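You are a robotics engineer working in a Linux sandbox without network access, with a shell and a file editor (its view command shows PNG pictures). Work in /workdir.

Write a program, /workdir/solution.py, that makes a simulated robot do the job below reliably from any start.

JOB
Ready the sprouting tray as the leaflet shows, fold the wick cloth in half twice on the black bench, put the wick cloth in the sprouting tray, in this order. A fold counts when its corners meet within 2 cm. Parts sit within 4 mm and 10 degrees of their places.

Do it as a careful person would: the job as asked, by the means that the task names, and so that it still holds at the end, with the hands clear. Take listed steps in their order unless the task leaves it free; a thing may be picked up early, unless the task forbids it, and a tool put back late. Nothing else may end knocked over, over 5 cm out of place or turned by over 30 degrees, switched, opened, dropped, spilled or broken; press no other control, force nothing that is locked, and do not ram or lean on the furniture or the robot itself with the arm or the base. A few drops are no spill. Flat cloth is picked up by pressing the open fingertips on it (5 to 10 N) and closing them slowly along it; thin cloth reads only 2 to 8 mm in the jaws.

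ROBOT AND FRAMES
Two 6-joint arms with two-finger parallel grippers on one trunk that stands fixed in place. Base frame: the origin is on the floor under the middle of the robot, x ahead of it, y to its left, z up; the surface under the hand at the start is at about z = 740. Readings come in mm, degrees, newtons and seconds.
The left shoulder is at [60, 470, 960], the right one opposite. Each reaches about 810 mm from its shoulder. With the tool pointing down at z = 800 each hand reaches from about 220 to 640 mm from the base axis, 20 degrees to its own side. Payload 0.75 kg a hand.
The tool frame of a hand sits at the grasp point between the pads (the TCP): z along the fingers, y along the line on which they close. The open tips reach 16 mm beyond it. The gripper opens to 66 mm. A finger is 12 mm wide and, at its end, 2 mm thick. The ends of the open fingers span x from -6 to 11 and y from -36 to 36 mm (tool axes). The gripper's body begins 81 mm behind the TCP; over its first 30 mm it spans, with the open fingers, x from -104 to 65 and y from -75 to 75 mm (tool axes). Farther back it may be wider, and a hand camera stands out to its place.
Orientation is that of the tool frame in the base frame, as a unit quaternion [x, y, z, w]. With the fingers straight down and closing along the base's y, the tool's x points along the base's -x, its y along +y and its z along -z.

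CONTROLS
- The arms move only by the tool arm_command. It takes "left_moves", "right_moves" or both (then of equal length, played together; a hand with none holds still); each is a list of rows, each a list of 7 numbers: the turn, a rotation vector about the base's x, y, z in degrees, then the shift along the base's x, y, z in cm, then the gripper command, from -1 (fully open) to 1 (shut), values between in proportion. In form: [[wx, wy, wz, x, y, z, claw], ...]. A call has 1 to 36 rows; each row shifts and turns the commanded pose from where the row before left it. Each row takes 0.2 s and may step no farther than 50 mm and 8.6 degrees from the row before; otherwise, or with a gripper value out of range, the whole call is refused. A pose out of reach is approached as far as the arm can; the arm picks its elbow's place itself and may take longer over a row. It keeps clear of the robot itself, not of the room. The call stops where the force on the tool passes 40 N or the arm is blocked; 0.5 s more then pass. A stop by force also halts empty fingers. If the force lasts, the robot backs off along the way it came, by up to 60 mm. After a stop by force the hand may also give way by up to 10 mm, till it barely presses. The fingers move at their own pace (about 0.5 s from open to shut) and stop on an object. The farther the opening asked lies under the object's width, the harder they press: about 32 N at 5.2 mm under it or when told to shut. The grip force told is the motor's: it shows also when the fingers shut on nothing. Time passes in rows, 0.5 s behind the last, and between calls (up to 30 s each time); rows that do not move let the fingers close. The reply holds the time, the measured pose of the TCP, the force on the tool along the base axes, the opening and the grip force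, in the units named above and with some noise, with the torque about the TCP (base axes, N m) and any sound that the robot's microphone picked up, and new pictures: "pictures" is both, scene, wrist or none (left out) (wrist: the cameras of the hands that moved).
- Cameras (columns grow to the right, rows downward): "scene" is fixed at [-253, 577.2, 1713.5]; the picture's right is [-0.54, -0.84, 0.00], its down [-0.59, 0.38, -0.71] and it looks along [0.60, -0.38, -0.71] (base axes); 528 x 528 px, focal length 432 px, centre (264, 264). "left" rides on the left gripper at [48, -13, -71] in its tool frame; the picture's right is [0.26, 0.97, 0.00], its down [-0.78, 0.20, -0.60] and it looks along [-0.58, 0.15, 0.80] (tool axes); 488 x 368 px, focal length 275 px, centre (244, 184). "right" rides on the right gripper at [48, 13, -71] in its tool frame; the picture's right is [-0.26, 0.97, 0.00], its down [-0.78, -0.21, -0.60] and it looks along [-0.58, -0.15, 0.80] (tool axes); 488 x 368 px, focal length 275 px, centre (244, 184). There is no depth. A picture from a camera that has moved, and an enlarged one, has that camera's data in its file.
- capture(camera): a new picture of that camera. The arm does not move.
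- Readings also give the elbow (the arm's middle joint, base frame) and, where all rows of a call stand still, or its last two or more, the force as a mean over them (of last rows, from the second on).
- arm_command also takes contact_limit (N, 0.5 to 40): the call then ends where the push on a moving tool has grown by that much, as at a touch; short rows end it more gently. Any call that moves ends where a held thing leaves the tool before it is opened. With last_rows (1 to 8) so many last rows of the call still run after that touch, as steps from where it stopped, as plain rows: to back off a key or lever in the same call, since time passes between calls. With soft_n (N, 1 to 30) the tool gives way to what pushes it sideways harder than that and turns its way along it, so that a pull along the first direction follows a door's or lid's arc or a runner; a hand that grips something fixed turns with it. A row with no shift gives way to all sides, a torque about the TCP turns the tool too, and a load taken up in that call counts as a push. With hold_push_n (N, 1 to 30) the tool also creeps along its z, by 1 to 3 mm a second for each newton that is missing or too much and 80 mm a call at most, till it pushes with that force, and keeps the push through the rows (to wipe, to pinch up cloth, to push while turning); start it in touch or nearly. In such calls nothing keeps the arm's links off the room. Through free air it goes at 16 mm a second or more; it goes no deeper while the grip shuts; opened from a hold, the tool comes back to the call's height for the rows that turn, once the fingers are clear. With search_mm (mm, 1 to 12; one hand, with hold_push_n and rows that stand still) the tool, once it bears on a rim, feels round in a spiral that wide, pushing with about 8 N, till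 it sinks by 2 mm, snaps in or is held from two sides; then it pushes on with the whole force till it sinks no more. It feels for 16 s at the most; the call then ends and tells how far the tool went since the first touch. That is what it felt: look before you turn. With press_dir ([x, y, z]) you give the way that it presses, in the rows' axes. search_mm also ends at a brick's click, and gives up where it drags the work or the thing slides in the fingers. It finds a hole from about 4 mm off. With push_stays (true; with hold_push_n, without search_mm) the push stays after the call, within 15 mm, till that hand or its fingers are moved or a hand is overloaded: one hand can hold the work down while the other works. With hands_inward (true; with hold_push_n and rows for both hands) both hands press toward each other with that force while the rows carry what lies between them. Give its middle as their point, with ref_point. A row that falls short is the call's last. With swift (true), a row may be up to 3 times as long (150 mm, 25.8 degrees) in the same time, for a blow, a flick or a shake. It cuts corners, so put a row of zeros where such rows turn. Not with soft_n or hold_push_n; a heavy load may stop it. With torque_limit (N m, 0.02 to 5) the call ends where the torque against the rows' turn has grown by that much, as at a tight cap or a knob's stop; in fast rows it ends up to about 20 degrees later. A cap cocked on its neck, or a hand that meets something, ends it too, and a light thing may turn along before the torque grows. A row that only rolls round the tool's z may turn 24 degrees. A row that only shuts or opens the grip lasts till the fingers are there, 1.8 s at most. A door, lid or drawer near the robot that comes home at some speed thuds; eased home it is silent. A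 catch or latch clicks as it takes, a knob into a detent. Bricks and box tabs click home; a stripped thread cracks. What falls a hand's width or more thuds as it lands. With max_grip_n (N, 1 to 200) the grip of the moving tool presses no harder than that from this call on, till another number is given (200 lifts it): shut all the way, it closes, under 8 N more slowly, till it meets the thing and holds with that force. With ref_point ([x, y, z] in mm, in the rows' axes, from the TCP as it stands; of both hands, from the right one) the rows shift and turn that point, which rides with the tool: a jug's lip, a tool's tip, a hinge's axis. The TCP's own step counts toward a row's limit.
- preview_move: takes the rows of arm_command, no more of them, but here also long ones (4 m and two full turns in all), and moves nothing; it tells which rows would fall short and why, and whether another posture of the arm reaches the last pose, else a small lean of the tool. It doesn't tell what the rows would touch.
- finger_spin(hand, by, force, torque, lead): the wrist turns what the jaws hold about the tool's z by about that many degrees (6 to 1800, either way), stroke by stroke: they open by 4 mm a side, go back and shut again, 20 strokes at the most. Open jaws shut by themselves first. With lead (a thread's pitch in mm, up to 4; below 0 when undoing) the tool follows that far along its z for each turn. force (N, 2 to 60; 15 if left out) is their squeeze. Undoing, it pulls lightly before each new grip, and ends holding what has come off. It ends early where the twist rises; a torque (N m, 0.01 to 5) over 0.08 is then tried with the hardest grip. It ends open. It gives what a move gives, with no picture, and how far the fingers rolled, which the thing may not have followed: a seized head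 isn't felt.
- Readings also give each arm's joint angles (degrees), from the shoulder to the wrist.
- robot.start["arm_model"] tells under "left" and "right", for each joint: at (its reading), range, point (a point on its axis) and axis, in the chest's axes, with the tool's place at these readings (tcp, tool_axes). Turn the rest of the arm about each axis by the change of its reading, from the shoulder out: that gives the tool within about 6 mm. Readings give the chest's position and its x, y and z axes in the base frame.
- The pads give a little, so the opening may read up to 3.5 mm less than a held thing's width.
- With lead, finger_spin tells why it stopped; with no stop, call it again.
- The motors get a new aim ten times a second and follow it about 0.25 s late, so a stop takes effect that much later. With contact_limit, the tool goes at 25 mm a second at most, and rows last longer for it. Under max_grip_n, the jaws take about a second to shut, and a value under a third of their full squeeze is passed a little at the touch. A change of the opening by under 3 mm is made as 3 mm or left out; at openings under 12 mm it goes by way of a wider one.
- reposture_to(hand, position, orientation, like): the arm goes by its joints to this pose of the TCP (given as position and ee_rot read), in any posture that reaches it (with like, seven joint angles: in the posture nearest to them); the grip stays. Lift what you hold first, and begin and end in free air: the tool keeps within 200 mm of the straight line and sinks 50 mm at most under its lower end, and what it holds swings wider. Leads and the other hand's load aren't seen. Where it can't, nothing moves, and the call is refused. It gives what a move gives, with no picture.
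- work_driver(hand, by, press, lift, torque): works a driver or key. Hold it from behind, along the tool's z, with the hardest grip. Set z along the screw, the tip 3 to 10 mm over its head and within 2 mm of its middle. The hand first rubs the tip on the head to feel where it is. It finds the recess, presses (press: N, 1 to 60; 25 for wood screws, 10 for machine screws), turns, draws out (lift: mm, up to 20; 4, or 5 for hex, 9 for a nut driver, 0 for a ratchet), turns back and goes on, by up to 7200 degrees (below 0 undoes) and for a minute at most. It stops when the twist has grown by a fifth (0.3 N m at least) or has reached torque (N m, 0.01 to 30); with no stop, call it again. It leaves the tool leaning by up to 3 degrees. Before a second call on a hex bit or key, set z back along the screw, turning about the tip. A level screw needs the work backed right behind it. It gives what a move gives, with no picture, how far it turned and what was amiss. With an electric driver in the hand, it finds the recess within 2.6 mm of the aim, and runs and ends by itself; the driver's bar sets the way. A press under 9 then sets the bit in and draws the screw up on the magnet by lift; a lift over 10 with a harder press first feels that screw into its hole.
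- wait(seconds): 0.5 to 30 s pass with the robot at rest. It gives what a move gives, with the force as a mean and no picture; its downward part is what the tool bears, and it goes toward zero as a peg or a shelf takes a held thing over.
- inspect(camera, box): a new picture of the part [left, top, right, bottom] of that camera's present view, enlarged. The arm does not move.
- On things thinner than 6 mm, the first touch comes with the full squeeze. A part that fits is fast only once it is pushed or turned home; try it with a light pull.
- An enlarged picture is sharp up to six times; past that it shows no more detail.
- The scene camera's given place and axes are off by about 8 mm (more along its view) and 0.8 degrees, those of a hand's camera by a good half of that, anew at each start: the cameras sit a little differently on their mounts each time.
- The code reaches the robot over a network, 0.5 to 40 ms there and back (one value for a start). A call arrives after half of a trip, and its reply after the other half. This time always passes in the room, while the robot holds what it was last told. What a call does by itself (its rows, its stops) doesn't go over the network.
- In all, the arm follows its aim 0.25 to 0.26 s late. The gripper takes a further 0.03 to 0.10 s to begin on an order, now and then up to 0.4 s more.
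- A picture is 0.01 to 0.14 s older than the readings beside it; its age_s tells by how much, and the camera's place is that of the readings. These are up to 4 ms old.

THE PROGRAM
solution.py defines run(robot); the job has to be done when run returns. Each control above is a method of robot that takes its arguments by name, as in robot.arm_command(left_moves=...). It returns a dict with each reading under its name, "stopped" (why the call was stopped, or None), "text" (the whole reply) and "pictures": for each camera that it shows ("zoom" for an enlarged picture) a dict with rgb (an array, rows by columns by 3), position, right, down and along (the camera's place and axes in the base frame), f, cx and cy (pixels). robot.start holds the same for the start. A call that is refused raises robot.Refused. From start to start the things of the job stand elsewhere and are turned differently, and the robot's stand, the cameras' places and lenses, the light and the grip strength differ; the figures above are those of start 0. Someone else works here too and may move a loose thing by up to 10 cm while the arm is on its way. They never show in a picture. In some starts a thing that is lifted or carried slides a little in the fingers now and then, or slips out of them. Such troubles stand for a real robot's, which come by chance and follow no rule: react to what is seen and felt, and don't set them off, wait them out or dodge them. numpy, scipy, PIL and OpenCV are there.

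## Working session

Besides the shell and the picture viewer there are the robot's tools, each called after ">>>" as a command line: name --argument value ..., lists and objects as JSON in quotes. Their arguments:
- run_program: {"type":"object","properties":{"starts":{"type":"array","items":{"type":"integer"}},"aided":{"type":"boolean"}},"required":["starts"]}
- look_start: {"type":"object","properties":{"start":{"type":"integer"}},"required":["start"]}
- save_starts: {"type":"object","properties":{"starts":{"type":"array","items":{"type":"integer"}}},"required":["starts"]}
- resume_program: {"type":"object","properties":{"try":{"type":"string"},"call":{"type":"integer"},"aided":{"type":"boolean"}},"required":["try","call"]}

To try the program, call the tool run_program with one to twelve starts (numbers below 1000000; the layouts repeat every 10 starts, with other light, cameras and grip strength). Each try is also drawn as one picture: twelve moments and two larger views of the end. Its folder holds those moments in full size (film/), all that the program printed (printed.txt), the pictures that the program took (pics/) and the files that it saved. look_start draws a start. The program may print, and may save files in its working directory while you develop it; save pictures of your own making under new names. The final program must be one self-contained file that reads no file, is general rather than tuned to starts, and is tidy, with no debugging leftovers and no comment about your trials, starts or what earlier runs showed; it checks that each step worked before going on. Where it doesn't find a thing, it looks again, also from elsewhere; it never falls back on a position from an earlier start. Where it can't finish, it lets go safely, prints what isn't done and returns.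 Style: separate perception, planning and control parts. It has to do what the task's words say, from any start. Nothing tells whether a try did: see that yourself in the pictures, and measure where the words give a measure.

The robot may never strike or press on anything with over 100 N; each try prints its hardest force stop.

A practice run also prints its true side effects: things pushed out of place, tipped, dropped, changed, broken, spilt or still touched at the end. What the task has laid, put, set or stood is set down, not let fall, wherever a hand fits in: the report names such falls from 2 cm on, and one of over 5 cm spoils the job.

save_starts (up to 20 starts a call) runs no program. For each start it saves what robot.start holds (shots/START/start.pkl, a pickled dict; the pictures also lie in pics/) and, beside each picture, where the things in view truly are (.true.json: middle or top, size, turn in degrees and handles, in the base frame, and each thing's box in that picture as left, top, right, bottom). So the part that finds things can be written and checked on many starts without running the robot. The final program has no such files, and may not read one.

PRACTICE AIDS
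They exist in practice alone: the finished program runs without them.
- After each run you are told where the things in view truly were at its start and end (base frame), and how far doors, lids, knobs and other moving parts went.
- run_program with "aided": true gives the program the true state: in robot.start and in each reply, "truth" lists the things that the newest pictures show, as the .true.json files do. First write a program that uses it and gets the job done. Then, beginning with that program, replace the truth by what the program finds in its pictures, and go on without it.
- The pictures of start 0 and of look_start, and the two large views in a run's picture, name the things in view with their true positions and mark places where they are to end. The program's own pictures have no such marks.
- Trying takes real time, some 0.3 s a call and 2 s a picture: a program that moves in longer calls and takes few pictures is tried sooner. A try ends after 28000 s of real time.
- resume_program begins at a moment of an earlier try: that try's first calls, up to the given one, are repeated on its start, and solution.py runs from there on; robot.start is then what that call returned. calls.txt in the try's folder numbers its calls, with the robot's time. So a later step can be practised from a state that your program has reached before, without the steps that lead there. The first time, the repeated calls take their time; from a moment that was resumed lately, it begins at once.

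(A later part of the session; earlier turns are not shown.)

```bash
cd /workdir && cat src/50_control.py src/90_run.py && cat dev/cfg.py && wc -l src/*.py
```

```text
# ============================================================================
# Control: moving the hands
# ============================================================================

PLAY = np.array([0.27, 0.72, 0.38, 0.15, 0.18, 0.1])     # a joint's lag behind its command, by friction
STIFFNESS = np.array([0.75, 4.0, 3.5, 0.18, 0.65, 0.18])  # N m per degree
FAST, STEADY, SLOW = 38.0, 18.0, 6.0                      # mm per row
SHUT = 0.0
OUT_OF_REACH = "out of reach"


def span(a, b):
    """How far apart two poses are, with a degree counting as 5.5 mm."""
    step = difference(b, a)
    return max(np.linalg.norm(step[:3]), 5.5 * np.linalg.norm(step[3:]), 1e-3)


def spaced(routes, speed):
    """Poses, one for each row, along routes that are travelled together with a gentle start and stop."""
    legs = np.max([[span(a, b) for a, b in zip(route, route[1:])] for route in routes], 0)
    marks = np.r_[0.0, np.cumsum(legs)]
    count = int(np.ceil(marks[-1] / speed)) + (marks[-1] > 0.6 * speed) + (marks[-1] > 3 * speed)
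    pace = np.minimum(np.minimum(np.arange(count) + 0.7, count - 0.5 - np.arange(count)) / 2.0, 1.0)
    rows = [[] for _ in routes]
    for done in np.cumsum(pace) / pace.sum() * marks[-1]:
        leg = min(np.searchsorted(marks, done) - 1, len(legs) - 1)
        for route, poses in zip(routes, rows):
            poses.append(nudged(route[leg], difference(route[leg + 1], route[leg]) * (done - marks[leg]) / legs[leg]))
    return rows


class Hand:
    """One arm with its gripper and camera. All its poses are true ones, not readings."""

    def __init__(self, body, side):
        self.body, self.side = body, side
        self.sign = 1.0 if side == "left" else -1.0
        self.model = ArmModel(body.robot.start, side)
        self.slack = np.zeros(6)      # where in the friction's play each joint's command lies
        self.sag = np.zeros(6)        # what is added to the commands to bear the load
        self.strain = np.zeros(6)     # how far the commands lie beyond something that the hand presses on
        self.load = 0.0
        self.aperture = FULL_OPENING
        self.read(body.robot.start)

    def read(self, reply):
        rough = np.array(reply[self.side + "_joint angles"], float)[ArmModel.JOINTS]
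        joints = self.model.refined(rough, stated_tool(reply, self.side))
        if self.strain.any():
            self.strain = self.strain - (joints - self.joints)
        self.joints = joints
        self.opening = float(reply[self.side + "_width"])
        self.force = np.array(reply[self.side + "_ft_force"], float)

    @property
    def pose(self):
        return self.model.true_pose(self.joints)

    @property
    def tip(self):
        return carry(self.pose, FINGERTIP)

    def commands(self, poses):
        """Joint commands, from the present one on, that overcome friction and load along the poses."""
        joints, slack = self.joints, self.slack
        commands = [joints + slack + self.sag + self.strain]
        for pose in poses:
            previous, joints = joints, self.model.reading_for(pose, joints)
            slack = np.clip(slack + 8.0 * (joints - previous), -PLAY, PLAY)
            lever = np.degrees(self.model.forward(joints, True)[1][2]) / 1000.0
            self.sag = self.load * lever / STIFFNESS
            commands.append(joints + slack + self.sag)
        self.slack = slack
        return commands

    def can_follow(self, *poses):
        """Whether the robot would go through the poses, which it does not where it would come too near itself."""
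        joints = [self.joints]
        for pose in poses:
            joints.append(self.model.reading_for(pose, joints[-1]))
        aims = [self.model.forward(each) for each in joints]
        rows = [self.body.row(difference(b, a), self.aperture) for a, b in zip(aims, aims[1:])]
        return "fall short" not in self.body.robot.preview_move(**{self.side + "_moves": rows})["text"]

    def picture(self, data):
        picture = Picture(data, self.pose @ self.model.mount)
        picture.tool, picture.joints = self.pose, self.joints
        picture.hide_fingers(self.opening)
        return picture

    def look(self, window=None):
        """A new picture; with a window (left, top, right, bottom) an enlarged one."""
        if window is None:
            return self.picture(self.body.call("capture", camera=self.side)["pictures"][self.side])
        box = [int(edge) for edge in window]
        return self.picture(self.body.call("inspect", camera=self.side, box=box)["pictures"]["zoom"])

    def move(self, *poses, speed=FAST, **options):
        return self.body.move({self: poses}, speed, **options)

    def shift(self, vector, speed=STEADY, **options):
        return self.move(shifted(self.pose, vector), speed=speed, **options)

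    def set_opening(self, opening, rows=1):
        self.body.set_openings({self: opening}, rows)

    def settle(self, pose, point=FINGERTIP, level=1.8, height=2.5):
        """Bring a point that rides with the tool to where it is in the pose; the wrist does the last of it."""
        goal = carry(pose, point)
        for attempt in range(6):
            now = self.pose
            miss = goal - carry(now, point)
            askew = np.linalg.norm(difference(pose, now)[3:])
            lenience = 1.0 + 0.15 * attempt
            if abs(miss[2]) > height * lenience or np.linalg.norm(miss[:2]) > 4.0 or askew > 2.0 * lenience:
                stopped = self.move(pose, speed=STEADY)
            elif np.linalg.norm(miss[:2]) > level * lenience:
                wrist = now[:3, 3] - self.model.hand_length * now[:3, 2]
                lever = carry(now, point) - wrist
                step = np.r_[miss[:2], -(miss[:2] @ lever[:2]) / lever[2]]
                turn = np.degrees(np.cross(lever, step)) / (lever @ lever)
                stopped = self.move(turned(now, turn, wrist), speed=STEADY)
            else:
                return True
            if stopped:
                break
        return False


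class Body:
    """Both hands, and the calls to the robot."""

    def __init__(self, robot):
        self.robot = robot
        self.hands = {side: Hand(self, side) for side in ("left", "right")}

    def call(self, control, **arguments):
        reply = getattr(self.robot, control)(**arguments)
        for hand in self.hands.values():
            if hand.side + "_position" in reply:
                hand.read(reply)
        return reply

    def move(self, routes, speed=FAST, **options):
        """Move hands together through their poses, passing over rows that lie just out of reach.

        Returns why the move was stopped, or None.
        """
        tracks = dict(zip(routes, spaced([[hand.pose, *poses] for hand, poses in routes.items()], speed)))
        for _ in range(4):
            stopped = self.follow(tracks, **options)
            if stopped != OUT_OF_REACH:
                break
            gaps = sum(np.array([span(hand.pose, pose) for pose in poses]) for hand, poses in tracks.items())
            if gaps[-1] < 25.0:
                return None
            tracks = {hand: poses[min(gaps.argmin() + 2, len(poses) - 1):] for hand, poses in tracks.items()}
        return stopped

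    def follow(self, tracks, pressing=False, opening=None, **options):
        """Move hands together through poses that lie a row apart, in free air or pressing on something.

        If an opening is given, the fingers go to it on the way.
        """
        before = {hand: (hand.joints, hand.slack) for hand in tracks}
        steps, goals = {}, {}
        for hand, poses in tracks.items():
            commands = hand.commands(poses)
            goals[hand] = commands[-1] - hand.slack - hand.sag
            aims = [hand.model.forward(joints) for joints in commands]
            steps[hand] = np.array([difference(b, a) for a, b in zip(aims, aims[1:])])
        pieces = np.max([np.maximum(np.linalg.norm(s[:, :3], axis=1) / 49.0, np.linalg.norm(s[:, 3:], axis=1) / 8.4)
                         for s in steps.values()], 0).astype(int) + 1
        rows = {}
        for hand, some in steps.items():
            widths = np.linspace(hand.aperture, hand.aperture if opening is None else opening, pieces.sum() + 1)
            rows[hand] = list(map(self.row, np.repeat(some / pieces[:, None], pieces, 0), widths[1:]))
            hand.aperture = widths[-1]
        stopped = self.send(rows, **options)
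        for hand, (joints, slack) in before.items():
            moved = hand.joints - joints
            short = np.zeros(6) if stopped else goals[hand] - hand.joints
            hand.strain = short * pressing
            stuck = (np.abs(moved) < 0.08) & (not pressing)
            hand.slack = np.where(stuck, np.clip(hand.slack + short, -0.85 * PLAY, 0.85 * PLAY), hand.slack)
        return stopped

    def set_openings(self, openings, count=1):
        rows = {hand: [self.row(np.zeros(6), width) for width in np.linspace(hand.aperture, opening, count + 1)[1:]]
                for hand, opening in openings.items()}
        for hand, opening in openings.items():
            hand.aperture = opening
        self.send(rows)
        if any(opening == SHUT and hand.opening > 60 for hand, opening in openings.items()):
            self.call("wait", seconds=0.5)

    def pinch(self, hands, push):
        """Press the open fingertips on what is under them and close them slowly along it."""
        for _ in range(3):
            for hand in hands:
                hand.load = -push
            self.follow({hand: [hand.pose] * 2 for hand in hands}, pressing=True)
            count = max(int((max(hand.opening for hand in hands) - 14.0) / 7.0) + 1, 1)
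            rows = {}
            for hand in hands:
                widths = np.linspace(hand.opening, min(hand.opening, 14.0), count + 1)[1:]
                rows[hand] = [self.row(np.zeros(6), width) for width in (*widths, SHUT)]
            stopped = self.send(rows)
            for hand in hands:
                hand.load, hand.aperture = 0.0, max(hand.opening, 12.0) if stopped else SHUT
            if not stopped:
                return

    def send(self, rows, **options):
        for first in range(0, len(next(iter(rows.values()))), 36):
            moves = {hand.side + "_moves": some[first:first + 36] for hand, some in rows.items()}
            reply = self.call("arm_command", **moves, **options)
            stopped = reply["stopped"] or (OUT_OF_REACH if OUT_OF_REACH in reply["text"] else None)
            if stopped:
                for hand in rows:
                    hand.slack, hand.sag, hand.strain = np.zeros((3, 6))
                return stopped
        return None

    @staticmethod
    def row(step, opening):
        claw = np.clip(1.0 - 2.0 * opening / FULL_OPENING, -1.0, 1.0)
        return [float(value) for value in (*step[3:], *(step[:3] / 10.0), claw)]


# ============================================================================
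# The job: its steps in their order
# ============================================================================

def note(*words, look=()): pass
class Job:
    def __init__(self, robot):
        self.body = Body(robot)
        self.left, self.right = self.body.hands["left"], self.body.hands["right"]
        self.tray, self.rack = empty_tray(), full_rack()
        self.cloth = Cloth(level_frame([480.0, -50.0, CLOTH_Z], 0.0), OPEN)
        self.rack_home = self.bench_edge = self.watch = None

    def steps(self):
        return [("find the tray and its parts", self.survey),
                ("bring the socket block within reach", self.fetch_rack),
                ("seat the right drip feeder", lambda: self.fit(3, 4, 0.0)),
                ("seat the left drip feeder", lambda: self.fit(4, 0, 0.0)),
                ("seat the dial thermometer", lambda: self.fit(0, 1, 42.0)),
                ("seat the moisture meter", lambda: self.fit(1, 3, -42.0)),
                ("seat the name stake", lambda: self.fit(2, 2, 0.0)),
                ("put the socket block back", self.return_rack),
                ("fold the wick cloth once", self.fold_once),
                ("fold the wick cloth again", self.fold_again),
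                ("put the wick cloth in the tray", self.put_away)]

    def survey(self):
        start = self.body.robot.start
        for hand in self.body.hands.values():
            hand.model.mount, _ = find_camera_mount(start["pictures"][hand.side], stated_tool(start, hand.side),
                                                    hand.opening)
        calibrate(self.body, {self.left: self.rack, self.right: self.tray})

    def fetch_rack(self):
        self.rack_home = move_rack(self.left, self.rack, level_frame([400.0, -38.0, BENCH_Z], 0.0))
        self.left.move(*over(self.left, rest_pose(self.left)))
        search(self.right, self.rack)

    def fit(self, slot, socket, turn):
        fit_part(self.right, self.rack, self.rack.sockets[slot], self.tray, self.tray.sockets[socket], turn)

    def return_rack(self):
        self.right.move(*over(self.right, rest_pose(self.right)))
        self.watch = Watch(self.body, self.tray)
        move_rack(self.left, self.rack, self.rack_home)
        self.rack_home = None

    def fold_side(self):
        """The y of the halved cloth's right side that leaves room beside the rack."""
        rack = min(carry(self.rack.pose, [end, -24.0, 0.0])[1] for end in (-120.0, 120.0))
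        return min(-20.0, rack - HALVED[1] - 35.0)

    def fold_once(self):
        self.bench_edge = find_bench_edge(self.left)
        note("bench edge", self.bench_edge)
        self.cloth = fold_first(self.body, self.cloth, (self.bench_edge - OVERHANG, self.fold_side()))

    def fold_again(self):
        self.cloth = fold_second(self.body, self.cloth, self.bench_edge, self.fold_side())

    def put_away(self):
        put_in_tray(self.body, self.cloth, self.tray, self.bench_edge, self.watch)

    def clear_hands(self):
        """Set down what is still held, and take the hands away."""
        hands = list(self.body.hands.values())
        for hand in hands:
            hand.load = 0.0
            if hand.aperture == SHUT and hand.opening >= HOLDS_CLOTH:
                hand.shift(UP * min(BENCH_Z + 12.0 - hand.tip[2], 0.0), SLOW, contact_limit=12.0)
        holding = {hand: min(hand.opening + 16.0, FULL_OPENING) for hand in hands if hand.aperture == SHUT}
        if holding:
            self.body.set_openings(holding, 2)
        self.body.move({hand: [raised(hand, hand.pose, TRAVEL_Z)] for hand in hands})


def run(robot):
    job = Job(robot)
    steps = job.steps()
    try:
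        while steps:
            steps[0][1]()
            steps.pop(0)
    except (Trouble, robot.Refused) as trouble:
        print(f"Stopped: {trouble}.\nNot done: {'; '.join(name for name, _ in steps)}.")
    finally:
        job.clear_hands()
RESUME=('063_start17','survey'); PLAN=['first','gate','second']; FILM=True
def gate(job):
    c=np.array(truth('wick cloth')['own_corners'])
    assert max(abs(c[0,1]-c[3,1]),abs(c[1,1]-c[2,1]))<13
  108 src/00_geometry.py
  131 src/10_model.py
  328 src/20_vision.py
  201 src/30_things.py
  126 src/40_cloth.py
  230 src/50_control.py
   85 src/60_plan.py
  313 src/70_parts.py
  412 src/80_cloth.py
   87 src/90_run.py
 2021 total
```

```bash
cd /workdir && cat dev/debug.py dev/build.sh dev/rep.sh && cat src/40_cloth.py src/60_plan.py src/00_geometry.py
```

```text
# ---- development harness
import pickle, traceback, io, sys, time
np.set_printoptions(precision=1, suppress=True, linewidth=200)
LOG=[]; STATE={}
def note(*words,look=()):
    for hand in look: hand.look()
    if words[0]=='film':
        if FILM:
            r=STATE['robot']; p=Picture(r.start['pictures']['scene']); X=np.array(words[1] if len(words)>1 else (420,-50,770),float); c=p.project(X); h=230*p.scale_at(X)
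            r.inspect(camera='scene',box=[int(c[0]-h),int(c[1]-h),int(c[0]+h),int(c[1]+h)])
        return
    with open('notes.txt','a') as f:
        f.write('[%d %.0fs] '%(len(LOG)-1+STATE.get('base',0),STATE.get('t',0))+' '.join(('%.2f'%w if isinstance(w,(float,np.floating)) else str(w)) for w in words)+'\n')
def truth(name):
    return STATE.get('truth',{}).get(name)
class Logged:
    def __init__(s,r):
        s._r=r; s.start=r.start; s.Refused=r.Refused; LOG.append(('start',{},r.start))
    def __getattr__(s,n):
        def f(**k):
            o=getattr(s._r,n)(**k); LOG.append((n,k,o)); STATE['t']=o.get('time_s',STATE.get('t',0))
            if o.get('stopped'): note('   stop:',o['stopped'][:110])
            for l in o['text'].split('\n'):
                if 'sound' in l or 'heard' in l or 'short' in l: note('   text:',l[:160])
            for t in o.get('truth',[]): STATE.setdefault('truth',{})[t['name']+(' top' if 'top' in t else '')]=t
            for t in o.get('truth',[]):
                if t['name']=='wick cloth' and o.get('pictures'):
                    c=np.array(t['own_corners']); line='   TRUE %s top %d open %.2f spread %.0f'%(str(c.astype(int).tolist()).replace(' ',''),t['top_z'],t['lies_open'],np.linalg.norm(c[:,None,:2]-c[:,:2],axis=-1).max())
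                    if line!=STATE.get('line'): STATE['line']=line; note(line)
            return o
        return f
def _flat(x,memo):
    if id(x) in memo: return memo[id(x)]
    if isinstance(x,Logged): return None
    if type(x).__name__ in('Job','Body','Hand','ArmModel','Holder','Socket','Cloth','Watch'):
        d=memo[id(x)]={'__class__':type(x).__name__}
        d.update({k:_flat(v,memo) for k,v in vars(x).items() if k!='body' or type(x).__name__!='Holder'}); return d
    if isinstance(x,(list,tuple)): return [_flat(v,memo) for v in x]
    if isinstance(x,dict): return {k:_flat(v,memo) for k,v in x.items()}
    return x if isinstance(x,(np.ndarray,float,int,str,bool,np.generic)) else None
def _restore(x,d,seen):
    if id(x) in seen: return
    seen.add(id(x))
    for k,v in d.items():
        if k=='__class__' or v is None: continue
        if k=='watch':
            w=x.watch=Watch.__new__(Watch); w.body,w.tray,w.seen,w.alarm=x.body,x.tray,v['seen'],False; continue
        cur=getattr(x,k,None)
        if isinstance(v,dict) and '__class__' in v and k!='cloth':
            if cur is None: cur=globals()[v['__class__']].__new__(globals()[v['__class__']]); setattr(x,k,cur)
            _restore(cur,v,seen)
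        elif k=='sockets':
            for a,b in zip(cur,v): a.filled=b['filled']
        elif k=='cloth': x.cloth=Cloth(v['pose'],tuple(v['size']))
        elif k=='hands':
            for n in v: _restore(cur[n],v[n],seen)
        else: setattr(x,k,v)
def run(robot):
    robot=STATE['robot']=Logged(robot)
    try:
        if RESUME:
            now=robot.start
            first,base,saved=pickle.load(open('/workdir/runs/%s/ck_%s.pkl'%RESUME,'rb'))
            robot.start=first; job=Job(robot); _restore(job,saved,set()); STATE['base']=base
            LOG[0]=('start',{},first)
            if globals().get('ADHOC'):
                for h in job.body.hands.values(): h.strain=np.zeros(6); h.slack=np.zeros(6); h.sag=np.zeros(6); h.read(now); h.aperture=SHUT if h.opening<8 else h.opening
            if job.watch is None and job.bench_edge: job.watch=Watch(job.body,job.tray)
        else: job=Job(robot); first=robot.start
        steps=dict(zip('survey fetch feeder1 feeder2 red purple stake return first second put'.split(),[s for _,s in job.steps()]))
        for name in PLAN or list(steps):
            note('==',name)
            steps[name]() if name in steps else globals()[name](job)
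            note('film'); pickle.dump((first,len(LOG)-1+STATE.get('base',0),_flat(job,{})),open('ck_%s.pkl'%name,'wb'))
            note('== done',name,{h.side:h.model.errors for h in job.body.hands.values()} if name=='survey' else '')
        if not PLAN: job.clear_hands()
    except Exception: print(traceback.format_exc()[-900:])
    finally: pickle.dump(LOG,open('log.pkl','wb'))

import os
def queued():
    n=int(max(os.listdir('/workdir/runs'))[:3]); return QUEUE[max(0,min(len(QUEUE)-1,n-Q0))]
#!/bin/bash
# build.sh [extra files]: lib.py from src; solution.py = src + extras
cd /workdir; cat src/*.py > dev/lib.py; cat src/*.py "$@" > solution.py
#!/bin/bash
# rep.sh pictures cols scale: notes and last pictures of the newest run
cd /workdir; date; r=$(ls runs | tail -1); echo "--- $r"; grep -v "== [a-c,e-z]" runs/$r/notes.txt | cut -c1-170 | sed 's/array//g'; cat runs/$r/printed.txt
python3 dev/mont.py a ${2:-5} ${3:-0.8} $(ls runs/$r/pics/*.png | grep -v _scene | tail -$1)
# ============================================================================
# Perception: the cloth and the bench's edge
# ============================================================================

CLOTH_Z = BENCH_Z + 1.5
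OPEN, HALVED, QUARTERED = (304.0, 304.0), (304.0, 146.0), (146.0, 146.0)


@dataclass
class Cloth:
    """The cloth's outline: a rectangle about the origin of a level frame."""
    pose: np.ndarray
    size: tuple

    @property
    def middle(self):
        return self.pose[:3, 3]

    def corner(self, along, across):
        """The frame of a corner, given by two signs; its x axis points into the cloth."""
        place = [along * self.size[0] / 2, across * self.size[1] / 2, 0.0]
        return self.pose @ level_frame(place, azimuth_of([-along, -across]))

    def outline(self):
        """Points on the outline, and the direction into the cloth at each."""
        points, inward = [], []
        for axis in (0, 1):
            out, along = np.eye(3)[axis], np.eye(3)[1 - axis]
            count = int(self.size[1 - axis] / 18)
            steps = np.linspace(-1, 1, count)[:, None] * (self.size[1 - axis] / 2 - 12) * along
            for sign in (1, -1):
                points.append(steps + sign * out * self.size[axis] / 2)
                inward.append(np.tile(-sign * out, (count, 1)))
        return np.vstack(points), np.vstack(inward)


def match_outline(pictures, outline, pose, span, turn, gap):
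    """Shift and turn an outline till it is bright inside and dark outside, a gap from it.

    Returns its pose, and for each of its points in how many pictures it was in view and was so.
    """
    points, inward = outline
    step = gap * 0.7
    shifts = grid(span * heading(0), span * heading(90), step)
    count = int(np.ceil(np.radians(turn) * np.abs(points).max() / step))
    lights = [cv2.GaussianBlur(colour_features(picture.rgb)[..., 2], (0, 0), 1.0) for picture in pictures]
    trials = []
    for yaw in np.linspace(-turn, turn, 2 * count + 1):
        trial = pose @ level_frame([0, 0, 0], yaw)
        inner, outer = (carry(trial, points + sign * gap * inward) + shifts[:, None] for sign in (1, -1))
        score = seen = matched = 0
        for picture, light in zip(pictures, lights):
            a, b = picture.project(inner), picture.project(outer)
            shown = picture.shows(a) & picture.shows(b)
            contrast = picture.lookup(light, a) - picture.lookup(light, b) - 0.09
            score = score + (np.clip(contrast, -0.09, 0.12) * shown).sum(1)
            seen, matched = seen + shown, matched + (shown & (contrast > 0))
        best = score.argmax()
        trials.append((score[best], shifted(trial, shifts[best]), seen[best], matched[best]))
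    return max(trials, key=lambda trial: trial[0])[1:]


def sight_cloth(pictures, cloth, span, turn):
    """The cloth near where it is believed to be, and the share of its outline that lies as it should."""
    outline = cloth.outline()
    pose, _, _ = match_outline(pictures, outline, cloth.pose, span, turn, 13.0)
    pose, _, _ = match_outline(pictures, outline, pose, 14.0, 5.0, 4.0)
    _, seen, matched = match_outline(pictures, outline, pose, 0.0, 0.0, 12.0)
    sides = sum(matched[outline[1] @ heading(azimuth) > 0.9].sum() >= 2 for azimuth in (0, 90, 180, 270))
    return Cloth(pose, cloth.size), float(matched.sum() / seen.sum()) if sides >= 3 else 0.0


def outline_share(pictures, cloth):
    """The share of the cloth's outline that the pictures show where it is believed to be."""
    _, seen, matched = match_outline(list(pictures), cloth.outline(), cloth.pose, 0.0, 0.0, 12.0)
    return float(matched.sum() / max(seen.sum(), 1))


def trace_hem(picture, start, along, inward, reach):
    """The line of the cloth's edge over 32 mm from a point near it: a point on it and its direction, or None."""
    steps, offsets = np.arange(4.0, 37.0, 2.0), np.arange(-reach, reach, 0.25)
    pixels = picture.project(start + steps[:, None, None] * along + offsets[:, None] * inward)
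    light = picture.sample(pixels).mean(-1)
    slopes = gaussian_filter1d(light, 3.0, axis=1, order=1) * picture.shows(pixels)
    best = slopes.argmax(1)
    clear = (slopes.max(1) > 0.008 * light.max(1)) & (best > 0) & (best < len(offsets) - 1)
    if clear.sum() < 6:
        return None
    slope, offset = theilslopes(offsets[best][clear], steps[clear], method="joint")[:2]
    if np.sum(clear & (np.abs(offsets[best] - offset - slope * steps) < 1.5)) < 6:
        return None
    return start + offset * inward, along + slope * inward


def sight_corner(picture, corner, span):
    """Where a corner of the cloth is, given its believed frame; None if it is not seen."""
    legs, steps = np.array([heading(45), heading(-45)]), np.arange(4.0, 44.0, 2.0)
    outline = ((legs[:, None] * steps[:, None]).reshape(-1, 3), np.repeat(legs[::-1], len(steps), 0))
    pose, _, _ = match_outline([picture], outline, corner, span, 14.0, 2.5)
    legs = legs @ pose[:3, :3].T
    hems = [trace_hem(picture, pose[:3, 3], along, inward, 8.0) for along, inward in (legs, legs[::-1])]
    if hems[0] is None or hems[1] is None:
        return None
    (first, one_way), (second, other_way) = hems
    return first + one_way * np.cross(second - first, other_way)[2] / np.cross(one_way, other_way)[2]


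def sight_hem(picture, point, inward, span):
    """Where the cloth's edge passes the point, else the point itself."""
    along = np.cross(UP, inward)
    hem = trace_hem(picture, point - 20.0 * along, along, inward, span)
    return point if hem is None else hem[0] + 20.0 * hem[1]


def sight_bench_edge(picture, point, span, length):
    """The x at which the bench's top ends toward the robot, within a span of the point; None if it is not seen."""
    offsets = np.arange(span, -span, -0.5)
    lines = np.linspace(-length / 2, length / 2, 15)[:, None, None] * heading(90) + offsets[:, None] * heading(0)
    pixels = picture.project(np.r_[point[:2], BENCH_Z] + lines)
    shown = cv2.erode(picture.shows(pixels).astype(np.uint8), np.ones((1, 13))) > 0
    slopes = gaussian_filter1d(colour_features(picture.sample(pixels)), 2.0, axis=1, order=1)
    strength = np.linalg.norm((slopes * shown[..., None]).sum(0), axis=-1) / np.maximum(shown.sum(0), 6)
    peaks = (strength > max(0.012, 0.3 * strength.max())) & (strength > np.roll(strength, -1))
    return float(point[0] + offsets[peaks.argmax()]) if peaks.any() else None


# ============================================================================
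# Planning: poses for looking, gripping and travelling
# ============================================================================

TRAVEL_Z = 930.0        # the fingertips clear everything but the leaflet at this height


def bearing(hand, point):
    return azimuth_of(np.asarray(point) - hand.model.shoulder)


def aimed(point, azimuth, tilt, offset=FINGERTIP):
    """The tool pose that puts a point of the tool frame on a point of the room."""
    return tool_pose(point, azimuth, tilt) @ frame(None, -np.asarray(offset, float))


def easy_tilt(hand, places, least, most, offset=FINGERTIP):
    """The least tilt with which the hand reaches each (point, azimuth) with a well bent elbow."""
    for tilt in np.arange(least, most + 0.1):
        spare = min(hand.model.spare_reach(aimed(point, azimuth, tilt, offset)) for point, azimuth in places)
        if spare > 60.0:
            break
    if spare < 5.0:
        raise Trouble(f"the {hand.side} hand cannot reach {np.round(places[0][0])}")
    return tilt


def view_pose(hand, point, azimuth, tilt, offset):
    """A pose from which the camera sees the point at the given place of the tool frame."""
    for _ in range(12):
        pose = aimed(point, azimuth, tilt, offset)
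        if hand.model.spare_reach(pose) > 10.0:
            break
        tilt, offset = min(tilt + 3.0, 40.0), np.add(offset, [-4.0, 0.0, 4.0])
    return pose


def within_reach(hand, pose):
    """The pose, drawn toward the shoulder as far as is needed."""
    missing = 8.0 - hand.model.spare_reach(pose)
    return shifted(pose, -heading(bearing(hand, pose[:3, 3])) * 1.1 * max(missing, 0.0))


def leaned(pose, vector):
    return turned(pose, vector, carry(pose, FINGERTIP))


def eased(hand, pose, toward, spare=15.0):
    """The pose, with the wrist swung about the fingertips toward a direction as far as is needed to reach it."""
    for angle in range(60):
        trial = leaned(pose, np.cross(UP, unit(toward)) * angle)
        if hand.model.spare_reach(trial) > spare:
            break
    return trial


def raised(hand, pose, z):
    """The pose with the fingertips at least that high."""
    return within_reach(hand, shifted(pose, UP * max(0.0, z - carry(pose, FINGERTIP)[2])))


def backed(pose, distance):
    return pose @ frame(None, [0.0, 0.0, -distance])


def twist(pose, about):
    """The azimuth of the pose once it is set upright, within half a turn of a given one."""
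    x, _, z = pose[:3, :3].T
    return about + wrap(azimuth_of(z * x[2] / (z[2] - 1.0) - x) - about)


def over(hand, pose, z=TRAVEL_Z):
    """A route to the pose that crosses the bench at that height, and turns the wrist the way that it can go."""
    start, end = raised(hand, hand.pose, z), raised(hand, pose, z)
    middle = nudged(start, difference(end, start) / 2)
    first, last = twist(start, hand.model.winding(hand.joints)), twist(end, bearing(hand, end[:3, 3]))
    if abs(last - first) > 120.0:
        middle = within_reach(hand, tool_pose(middle[:3, 3], (first + last) / 2, 0.0))
    return [start, middle, end, pose]


def rest_pose(hand):
    return tool_pose(hand.model.shoulder + [330.0, -70.0 * hand.sign, 40.0], -10.0 * hand.sign, 0.0)


"""Ready the sprouting tray, fold the wick cloth twice and lay it in the tray.

Lengths are in mm, angles in degrees, poses are 4x4 matrices in the base frame.
The file has five parts: geometry, the robot's model, perception, control, and
the planning and steps of the job.
"""
from dataclasses import dataclass, field

import cv2
import numpy as np
from scipy.ndimage import gaussian_filter1d
from scipy.optimize import least_squares
from scipy.spatial.transform import Rotation
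from scipy.stats import theilslopes


class Trouble(Exception):
    """A step could not be done."""


# ============================================================================
# Geometry
# ============================================================================

BENCH_Z = 740.0
UP = np.array([0.0, 0.0, 1.0])


def unit(v):
    v = np.asarray(v, float)
    return v / np.maximum(np.linalg.norm(v, axis=-1, keepdims=True), 1e-12)


def wrap(angle):
    return (angle + 180.0) % 360.0 - 180.0


def heading(azimuth):
    return np.array([np.cos(np.radians(azimuth)), np.sin(np.radians(azimuth)), 0.0])


def azimuth_of(v):
    return float(np.degrees(np.arctan2(v[1], v[0])))


def angle_between(a, b):
    return float(np.degrees(np.arccos(np.clip(unit(a) @ unit(b), -1.0, 1.0))))


def rotation(vector):
    """Rotation matrix of a rotation vector given in degrees."""
    return cv2.Rodrigues(np.radians(np.asarray(vector, float)))[0]


def rotation_vector(matrix):
    return Rotation.from_matrix(matrix).as_rotvec(degrees=True)


def frame(axes=None, origin=(0.0, 0.0, 0.0)):
    pose = np.eye(4)
    if axes is not None:
        pose[:3, :3] = axes
    pose[:3, 3] = origin
    return pose


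def level_frame(origin, yaw):
    return frame(rotation([0, 0, yaw]), origin)


def inverse(pose):
    return frame(pose[:3, :3].T, -pose[:3, :3].T @ pose[:3, 3])


def carry(pose, points):
    """Points given in a frame, expressed in that frame's parent."""
    return np.asarray(points, float) @ pose[:3, :3].T + pose[:3, 3]


def shifted(pose, shift):
    return frame(pose[:3, :3], pose[:3, 3] + shift)


def nudged(pose, step):
    """The pose shifted by step[:3] and turned about its origin by step[3:]."""
    return frame(rotation(step[3:]) @ pose[:3, :3], pose[:3, 3] + step[:3])


def turned(pose, vector, pivot):
    turn = rotation(vector)
    return frame(turn, pivot - turn @ pivot) @ pose


def difference(pose, base):
    """The step that nudges base into pose."""
    return np.r_[pose[:3, 3] - base[:3, 3], rotation_vector(pose[:3, :3] @ base[:3, :3].T)]


def yaw_of(pose):
    return azimuth_of(pose[:3, 0])


def tool_pose(point, azimuth, tilt):
    """Fingers down, leaning by tilt toward the azimuth, and closing across it."""
    axes = rotation([0, 0, azimuth]) @ rotation([0, -tilt, 0]) @ np.diag([-1.0, 1.0, -1.0])
    return frame(axes, point)
```

```bash
cd /workdir && ls -d */ && ls runs 2>/dev/null | tail -5; ls | head -30; d=$(ls -d */071* 2>/dev/null || ls -d 071*); echo $d; cat $d/notes.txt; ls $d $d/pics
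```

```text
dev/
pics/
runs/
shots/
src/
start0/
view/
067_start17
068_start17
069_start17
070_start17
071_start17
dev
pics
runs
shots
solution.py
src
start0
view
runs/071_start17
[20 0s] == first
[22 26s]    TRUE [[325,97,741],[333,-206,741],[637,-203,741],[629,99,741]] top 742 open 1.00 spread 433
[22 26s] bench edge 271.00
[25 31s] cloth [483.7 -53.7 741.5] 1.00 1.00
[25 31s]   corner [329.1  95.6 741.5] [327.1  97.5 741.5]
[25 31s]   corner [633.  100.9 741.5] [633.7 101.9 741.5]
[25 31s]   hem [480.5  94.2 741.5]
[25 31s]   corner [ 334.4 -208.3  741.5] [ 331.7 -201.7  741.5]
[25 31s]   corner [ 638.3 -203.   741.5] [ 636.3 -198.5  741.5]
[25 31s]   hem [ 484.  -205.9  741.5]
[28 35s] in place 1.00
[33 47s] pinched (array([-0.5, -0.7, -1.8]), 4.2) (array([ 0.6,  3.4, -1. ]), 4.0)
[34 53s] moved [ 0.5 -2.7 -6.1  0.2  0.7 -0.9] [ 0.6  1.  -3.6 -1.3  0.7  0.8]
[35 53s]    TRUE [[651,77,756],[565,-213,756],[566,-221,769],[673,61,768]] top 902 open 0.14 spread 310
[36 57s] moved [-3.6  0.2 -1.7  0.5  0.7 -0.7] [ 0.2 -1.3  0.1 -1.  -0.4  0.6]
[37 57s]    TRUE [[635,84,741],[542,-204,741],[541,-207,742],[631,81,742]] top 774 open 0.50 spread 306
[41 65s] pressed [-2.4 -1.8 -2.9 -0.1  0.3 -0.2] [-1.6 -1.6  9.8]
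[42 71s] swung [527.7 120.  752.9] [291.4  52.  742.4] [287.   56.  744.5] [ -3.5 -11.4  13.3]
[43 71s]    TRUE [[558,-9,741],[257,-16,740],[253,-16,741],[553,-4,742]] top 765 open 0.50 spread 305
[47 77s]    TRUE [[559,-13,741],[256,-17,740],[252,-17,741],[554,-9,742]] top 756 open 0.53 spread 307
[48 77s] halved [402.2  57.8 741.5] 2.00 0.98
[49 77s] == done first 
[49 77s] == gate
[50 77s] == done gate 
[50 77s] == second
[52 84s]   overhang left [254.9 135.  741.5] 270.00 [288.  132.9 741.5] 15.13
[53 84s]   overhang right [251.5 -14.  741.5] 264.50 [282.5 -13.5 741.5] 12.98
[57 94s] pressed [-1.3  3.  -2.9  0.2  0.3  0. ] [-3.4 -8.5  8.5]
[58 95s] slid [ 6.4 -4.2 -2.8 -0.2 -0.2 -0.8] [ 7.8 10.4  2.2]
[59 96s] slid [-0.9 -1.4 -2.8 -0.5  0.  -0.8] [-1.8 -9.9  7.8]
[63 103s]    TRUE [[546,-20,741],[245,-18,732],[242,-18,731],[541,-16,742]] top 756 open 0.52 spread 304
[63 103s]   overhang left [243.7 141.7 741.5] 270.00 [288.  129.  741.5] 26.26
[64 103s]   overhang right [238.3 -18.6 741.5] 265.00 [283.  -13.6 741.5] 26.71
[65 103s]    text: left hand would fall short: row 1 (row 1: the arm would meet the robot's body; short by 6.0 mm and 0.0 degrees; no clear posture reaches the last pose from here
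[66 103s]   lean 42.00 0.00
[67 103s]    text: right hand would fall short: row 1 (row 1: the arm would meet the robot's body; short by 21.0 mm and 1.0 degrees; no clear posture reaches the last pose from he
[68 103s]    text: right hand would fall short: row 1 (row 1: the arm would meet the robot's body; short by 14.0 mm and 0.0 degrees; no clear posture reaches the last pose from he
[69 103s]   lean 42.00 -3.00
[72 109s]    TRUE [[546,-20,741],[245,-18,732],[242,-18,732],[541,-16,742]] top 756 open 0.52 spread 304
[73 109s] at [-8.2  1.4 -0.8] [-14.9  -0.   -0.8]
[75 120s]    TRUE [[545,-20,741],[259,2,749],[259,2,749],[540,-16,742]] top 762 open 0.50 spread 287
[76 120s] closed (array([ 2.5, -0.1, -0.2]), 2.2) (array([-1.5,  2. ,  0. ]), 2.2)
[78 131s] moved [-0.2 -1.6 -7.9  1.9  0.5 -0.9] [-1.4  2.8 -6.8 -2.7  0.3  0.8]
[79 131s]    TRUE [[545,-20,741],[467,6,845],[470,1,855],[540,-16,742]] top 855 open 0.27 spread 82
[80 131s]   far corner [537.7 129.  741.5] [540.3 131.5 741.5]
[80 131s]   far corner [532.3 -13.6 741.5] [542.  -14.2 741.5]
[81 134s] moved [-2.6 -2.1 -8.4  2.3  1.  -0.8] [-0.6  5.1 -4.  -2.2  0.3  0.7]
[82 135s] moved [-4.3 -4.3 -6.3  2.3  0.8 -1.1] [-6.9  6.  -9.5 -2.9  1.1  1. ]
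[83 135s]    TRUE [[547,-19,741],[519,-4,761],[523,-10,772],[542,-16,742]] top 780 open 0.27 spread 32
[84 135s] landed (array([518.7,  98.1, 759. ]), array([520.4, 100.3, 765.8])) (array([519.4,  10.6, 753. ]), array([525.9,   9.8, 763.1]))
[88 146s]    text: right hand out of reach, approached as far as the arm can: row 13 (row 13: joint 2 at its end (1 is at the shoulder); short by 2.0 mm and 3.0 degrees)
[90 153s]    TRUE [[550,-40,741],[523,-26,753],[534,-41,747],[545,-36,742]] top 779 open 0.27 spread 30
[90 153s] folded [470.9  39.  741.5] 87.52 0.81
[90 153s]   corner [540.7 -37.1 741.5] [547.1 -33.1 741.5]
[91 153s] == done second 
runs/071_start17:
calls.txt
ck_first.pkl
ck_gate.pkl
ck_second.pkl
film
film.png
log.pkl
notes.txt
pics
printed.txt
solution.py

runs/071_start17/pics:
025_zoom.json
025_zoom.png
027_left.json
027_left.png
030_left.json
030_left.png
031_right.json
031_right.png
033_left.json
033_left.png
034_right.json
034_right.png
044_zoom.json
044_zoom.png
046_zoom.json
046_zoom.png
055_zoom.json
055_zoom.png
060_left.json
060_left.png
061_right.json
061_right.png
062_zoom.json
062_zoom.png
063_zoom.json
063_zoom.png
066_left.json
066_left.png
067_right.json
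067_right.png
080_left.json
080_left.png
081_right.json
081_right.png
090_left.json
090_left.png
091_right.json
091_right.png
094_left.json
094_left.png
095_right.json
095_right.png
099_left.json
099_left.png
100_right.json
100_right.png
104_left.json
104_left.png
105_right.json
105_right.png
113_right.json
113_right.png
114_zoom.json
114_zoom.png
```

```bash
cd /workdir && for r in 061 062 ; do d=$(ls -d runs/${r}_*); echo "--- $d"; sed -n '/== second/,$p' $d/notes.txt | cut -c1-170 | sed 's/array//g' | grep -v "text:" | head -70; done
```

```text
--- runs/061_start3
[193 0s] == second
[195 286s]    TRUE [[550,-22,741],[248,-22,735],[243,-27,735],[544,-21,742]] top 755 open 0.54 spread 307
[195 286s]   overhang left [242.6 124.2 741.5] 268.00 [286.  120.9 741.5] 25.35
[196 286s]   overhang right [241.  -28.5 741.5] 265.00 [283.  -26.3 741.5] 23.99
[197 286s]   lean 42.00 3.00
[199 286s]   lean 42.00 0.00
[201 292s] at [-7.3  2.  -0.5  0.4  0.4 -0.8] [-10.8   9.8  13.7]
[202 292s]    TRUE [[550,-22,741],[248,-22,735],[243,-27,736],[544,-21,742]] top 755 open 0.54 spread 307
[202 292s] at [-13.9   0.4  -3.1  -0.3   0.7   1.1] [-14.  -15.3  14.8]
[204 294s] closed 2.00 [ 0.  -0.4 -0.5  0.1 -0.1 -0.2]
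[205 294s]    TRUE [[544,-21,741],[250,-12,752],[246,-15,758],[538,-21,742]] top 762 open 0.52 spread 298
[205 294s] closed 2.00 [-1.7  3.  -1.3  0.4 -0.   0.6]
[208 306s] moved [-2.5 -1.5 -5.   1.9  0.8 -1. ] [-1.5  2.  -7.8 -2.6  0.8  0.7]
[209 306s]    TRUE [[534,-24,741],[471,6,848],[473,2,852],[528,-23,742]] top 860 open 0.28 spread 70
[210 306s]    TRUE [[534,-24,741],[471,6,847],[472,2,852],[528,-23,742]] top 860 open 0.28 spread 70
[211 306s]   far corner [536.5 131.2 741.5] [543.6 127.3 741.5] None
[211 306s]   far corner [534.8 -16.  741.5] [533.1 -20.  741.5] None
[212 309s] moved [-3.  -0.3 -7.1  2.   1.1 -0.6] [-1.6  3.4 -7.5 -2.3  1.   0.8]
[213 309s]    TRUE [[535,-24,741],[517,4,767],[518,0,771],[529,-23,742]] top 776 open 0.26 spread 33
[213 309s] lags 3.35 1.80
[214 310s] moved [-3.7 -0.7 -4.6  2.1  0.8 -0.7] [-2.1  2.5 -6.2 -2.4  1.   0.8]
[214 310s] landed [526.1 101.8 757.5] [530.1 102.1 762.5]
[215 310s]    TRUE [[535,-26,741],[518,3,768],[519,-1,772],[529,-24,742]] top 778 open 0.26 spread 34
[215 310s] landed [515.2  16.1 752.1] [517.6  14.  758.8]
[216 310s]    TRUE [[535,-25,741],[518,3,768],[519,-1,772],[529,-24,742]] top 778 open 0.26 spread 33
[223 332s]    TRUE [[536,-44,741],[525,-31,755],[527,-34,750],[530,-43,742]] top 768 open 0.26 spread 17
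[223 332s] folded [474.3  59.5 741.5] 79.83 0.70
[225 334s] folded [474.7  59.5 741.5] 77.62 0.84
[226 334s] == done second 
[226 334s] == put
[229 340s] pressed [-1.   0.7  1.9  0.1 -0.7  0.4] [-2.7 -2.4  7.9]
[230 340s]    TRUE [[538,-42,741],[527,-26,759],[529,-29,753],[532,-40,742]] top 768 open 0.26 spread 19
[232 349s] slid [-0.1 -3.9  2.  -2.   0.1  1. ] [ 5.3  5.  -3.3]
[233 349s]    TRUE [[275,-146,741],[278,-133,755],[282,-133,747],[276,-140,742]] top 768 open 0.26 spread 15
[237 355s]    TRUE [[275,-146,741],[278,-133,754],[282,-133,747],[276,-140,742]] top 768 open 0.26 spread 15
[237 355s]   overhang right [ 265.7 -146.5  741.5] 266.00 [ 284.  -145.2  741.5] 0.26
[240 361s] pressed [ 2.4  2.5 -1.2 -0.1 -0.4 -0.3] [-3.3 -7.2  6.9]
[241 361s]    TRUE [[275,-146,741],[277,-133,751],[281,-132,745],[276,-140,742]] top 768 open 0.26 spread 15
[242 362s] slid [ 0.6 -0.9  0.  -0.5  0.  -0.4] [ 3.6  6.3 -0.9]
[243 362s]    TRUE [[250,-146,741],[252,-133,751],[256,-132,745],[251,-139,742]] top 768 open 0.26 spread 15
[247 368s]    TRUE [[248,-147,740],[249,-134,750],[255,-133,745],[249,-140,741]] top 768 open 0.27 spread 16
[247 368s]   overhang right [ 248.6 -146.6  741.5] 266.00 [ 284.  -144.5  741.5] 17.36
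[250 374s] pressed [ 1.9  0.1 -1.3 -0.2 -0.1 -0.1] [-2.4 -4.   6. ]
[251 374s]    TRUE [[248,-147,740],[251,-135,752],[255,-133,746],[249,-140,741]] top 768 open 0.27 spread 16
[252 375s] slid [ 2.2 -1.1  0.2 -0.1 -0.  -0.6] [5.1 5.  0.4]
[253 375s]    TRUE [[242,-147,739],[244,-135,751],[249,-133,746],[243,-141,740]] top 768 open 0.27 spread 16
[254 376s] slid [ 0.8 -0.8  0.1 -0.1  0.  -0.4] [4.7 5.4 0.8]
[258 382s]    TRUE [[239,-147,735],[240,-135,748],[245,-133,743],[240,-140,736]] top 768 open 0.26 spread 15
[258 382s]   overhang right [ 237.9 -148.9  741.5] 266.00 [ 284.  -144.2  741.5] 28.13
[260 382s]   lean 42.00 0.00
[262 387s] at [-12.7  -5.7  -2.6  -0.7   0.9   0.4] [-17.4 -16.   21. ]
[264 394s] closed 4.00 [-2.5  0.3 -1.3 -0.1 -0.3  0.6]
[265 394s]    TRUE [[243,-130,749],[244,-128,752],[254,-126,746],[246,-128,750]] top 774 open 0.23 spread 12
[266 400s] moved [-0.9  0.5 -0.9  0.8  1.8  0.1]
[267 400s]    TRUE [[354,-274,802],[352,-273,803],[354,-262,798],[354,-268,801]] top 813 open 0.21 spread 12
[269 402s] moved [-2.1  1.4 -1.7  0.3  2.5  0.2]
[270 402s]    TRUE [[408,-332,802],[405,-332,804],[402,-321,799],[406,-327,801]] top 815 open 0.20 spread 13
[271 402s]    TRUE [[408,-332,802],[405,-332,804],[403,-321,799],[406,-327,801]] top 815 open 0.19 spread 12
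[272 406s] moved [-3.1  6.6 -0.8  0.6  2.1  0.9]
[273 406s]    TRUE [[508,-458,770],[505,-457,770],[505,-446,766],[506,-453,770]] top 784 open 0.22 spread 12
[278 411s]    TRUE [[541,-458,745],[524,-466,750],[524,-455,747],[539,-455,746]] top 772 open 0.25 spread 19
[278 411s] laid [18.7 24.5  2.1] -14.67 0.93
[280 411s] == done put 
--- runs/062_start17
[198 295s] == second
[200 303s]   overhang left [245.3 113.1 741.5] 269.00 [287.  105.  741.5] 23.65
[201 303s]   overhang right [240.4 -22.1 741.5] 264.50 [282.5 -18.6 741.5] 24.05
[203 303s]   lean 42.00 0.00
[207 303s]   lean 26.00 0.00
[210 310s]    TRUE [[547,-10,741],[246,2,733],[243,-21,734],[544,-14,741]] top 766 open 0.53 spread 304
[211 310s] at [-8.8  3.2 -2.6] [-2.3 -1.8 -1.3]
[213 316s]    TRUE [[541,-14,741],[253,15,722],[244,0,748],[537,-19,741]] top 776 open 0.51 spread 297
[214 316s] closed (([-0.6, -3. , -0.5]), 2.9) (([ 0. ,  0.1, -1.7]), 1.3)
[216 328s] moved [-1.5 -1.2 -8.5  2.5  0.7 -0.9] [-1.7  1.3 -6.9 -2.6  0.5  0.5]
[217 328s]    TRUE [[536,-16,741],[439,20,811],[476,10,848],[532,-20,741]] top 874 open 0.27 spread 103
[218 328s]   far corner [539.2 115.2 741.5] None
[218 328s]   corner [539.2 115.2 741.5] None
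[218 328s]   far corner [534.3  -8.4 741.5] [533.9 -15.  741.5]
[219 332s] moved [-3.3 -0.7 -8.7  2.7  0.9 -0.7] [-1.7  1.6 -8.4 -2.5  0.7  0.5]
[220 332s]    TRUE [[536,-16,741],[487,9,758],[524,-4,764],[532,-20,741]] top 791 open 0.27 spread 55
[221 332s] landed (([523.6,  76.4, 756.3]), ([527.2,  76.7, 765.6])) (([515.3,   7.3, 752.3]), ([517.2,   6.1, 761.3]))
[229 349s]    TRUE [[533,-27,741],[503,-1,747],[528,-25,743],[529,-31,741]] top 777 open 0.26 spread 40
[229 349s] folded [463.6  50.4 741.5] 86.19 0.72
[229 349s]   corner [531.6 -27.3 741.5] [531.  -26.8 741.5]
[230 349s] == done second 
[230 349s] == put
[231 349s] new green 0.00
[234 355s] pressed [-0.   1.2  2.1  0.3 -0.6  0.6] [-3.4 -0.8  8.3]
[236 366s] slid [-1.4 -4.9  0.1 -2.4  0.3  1.1] [ 4.7  6.2 -5.7]
[240 372s]    TRUE [[288,-173,741],[305,-162,743],[286,-172,744],[283,-171,741]] top 771 open 0.27 spread 24
[240 372s]   overhang right [ 266.6 -173.8  741.5] 266.00 [ 284.  -171.8  741.5] -0.62
[243 377s] pressed [ 0.1 -0.5 -0.9 -0.2 -0.1  0.3] [-3.7 -5.3  5.5]
[244 379s] slid [ 2.4 -1.5 -0.1 -0.   0.  -0.1] [ 5.7  4.6 -0.7]
[245 380s] slid [ 0.3 -1.5  0.1  0.   0.1 -0.2] [ 5.5  5.7 -1.6]
[249 386s]    TRUE [[262,-174,741],[281,-166,743],[262,-176,743],[257,-171,741]] top 771 open 0.27 spread 25
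[249 386s]   overhang right [ 259.3 -173.8  741.5] 266.50 [ 284.5 -168.3  741.5] 7.20
[252 392s] pressed [ 2.7  3.8 -0.4  0.5 -0.3 -0.1] [ 0.2 -0.2  3. ]
[253 393s] slid [ 2.6 -1.8 -0.7  0.1 -0.3 -0.2] [5.  5.1 1.2]
[254 394s] slid [-2.3 -0.4 -0.6 -0.2 -0.1 -0.1] [ 1.3 -1.8  0. ]
[258 400s]    TRUE [[246,-174,733],[263,-167,745],[244,-176,736],[240,-170,733]] top 771 open 0.27 spread 23
[258 400s]   overhang right [ 238.2 -178.   741.5] 266.00 [ 284.  -164.5  741.5] 27.81
[260 400s]   lean 42.00 0.00
[263 405s]    TRUE [[246,-174,733],[263,-167,745],[244,-176,737],[240,-170,733]] top 771 open 0.27 spread 23
[263 405s] at [-11.7  -2.9  -2.1]
[265 407s]    TRUE [[248,-158,754],[255,-161,763],[242,-162,764],[248,-151,748]] top 771 open 0.23 spread 13
[265 407s] closed (([-1.3,  0.4, -1.6]), 2.4)
[266 413s] moved [-1.1  1.4 -4.1  0.5  2.3  0.1]
[267 413s]    TRUE [[426,-277,807],[431,-267,817],[426,-284,818],[421,-275,800]] top 818 open 0.22 spread 18
[267 413s] new green 0.00
[268 418s] moved [-1.2  5.3 -1.7  0.6  2.7  0.8]
[269 418s]    TRUE [[584,-456,777],[580,-448,784],[581,-464,785],[583,-457,766]] top 788 open 0.25 spread 16
[269 418s] drawn
[272 427s]    TRUE [[622,-451,746],[613,-452,756],[626,-466,756],[621,-463,745]] top 771 open 0.28 spread 19
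[274 428s] folded [ 552.7 -392.3  741.5] 97.78 0.70
[274 428s]   corner [ 634.9 -454.8  741.5] [ 631.1 -455.6  741.5]
[274 428s] laid [ 3.  -6.8] 91.66
[275 428s] new green 0.00
[276 428s] == done put 
```

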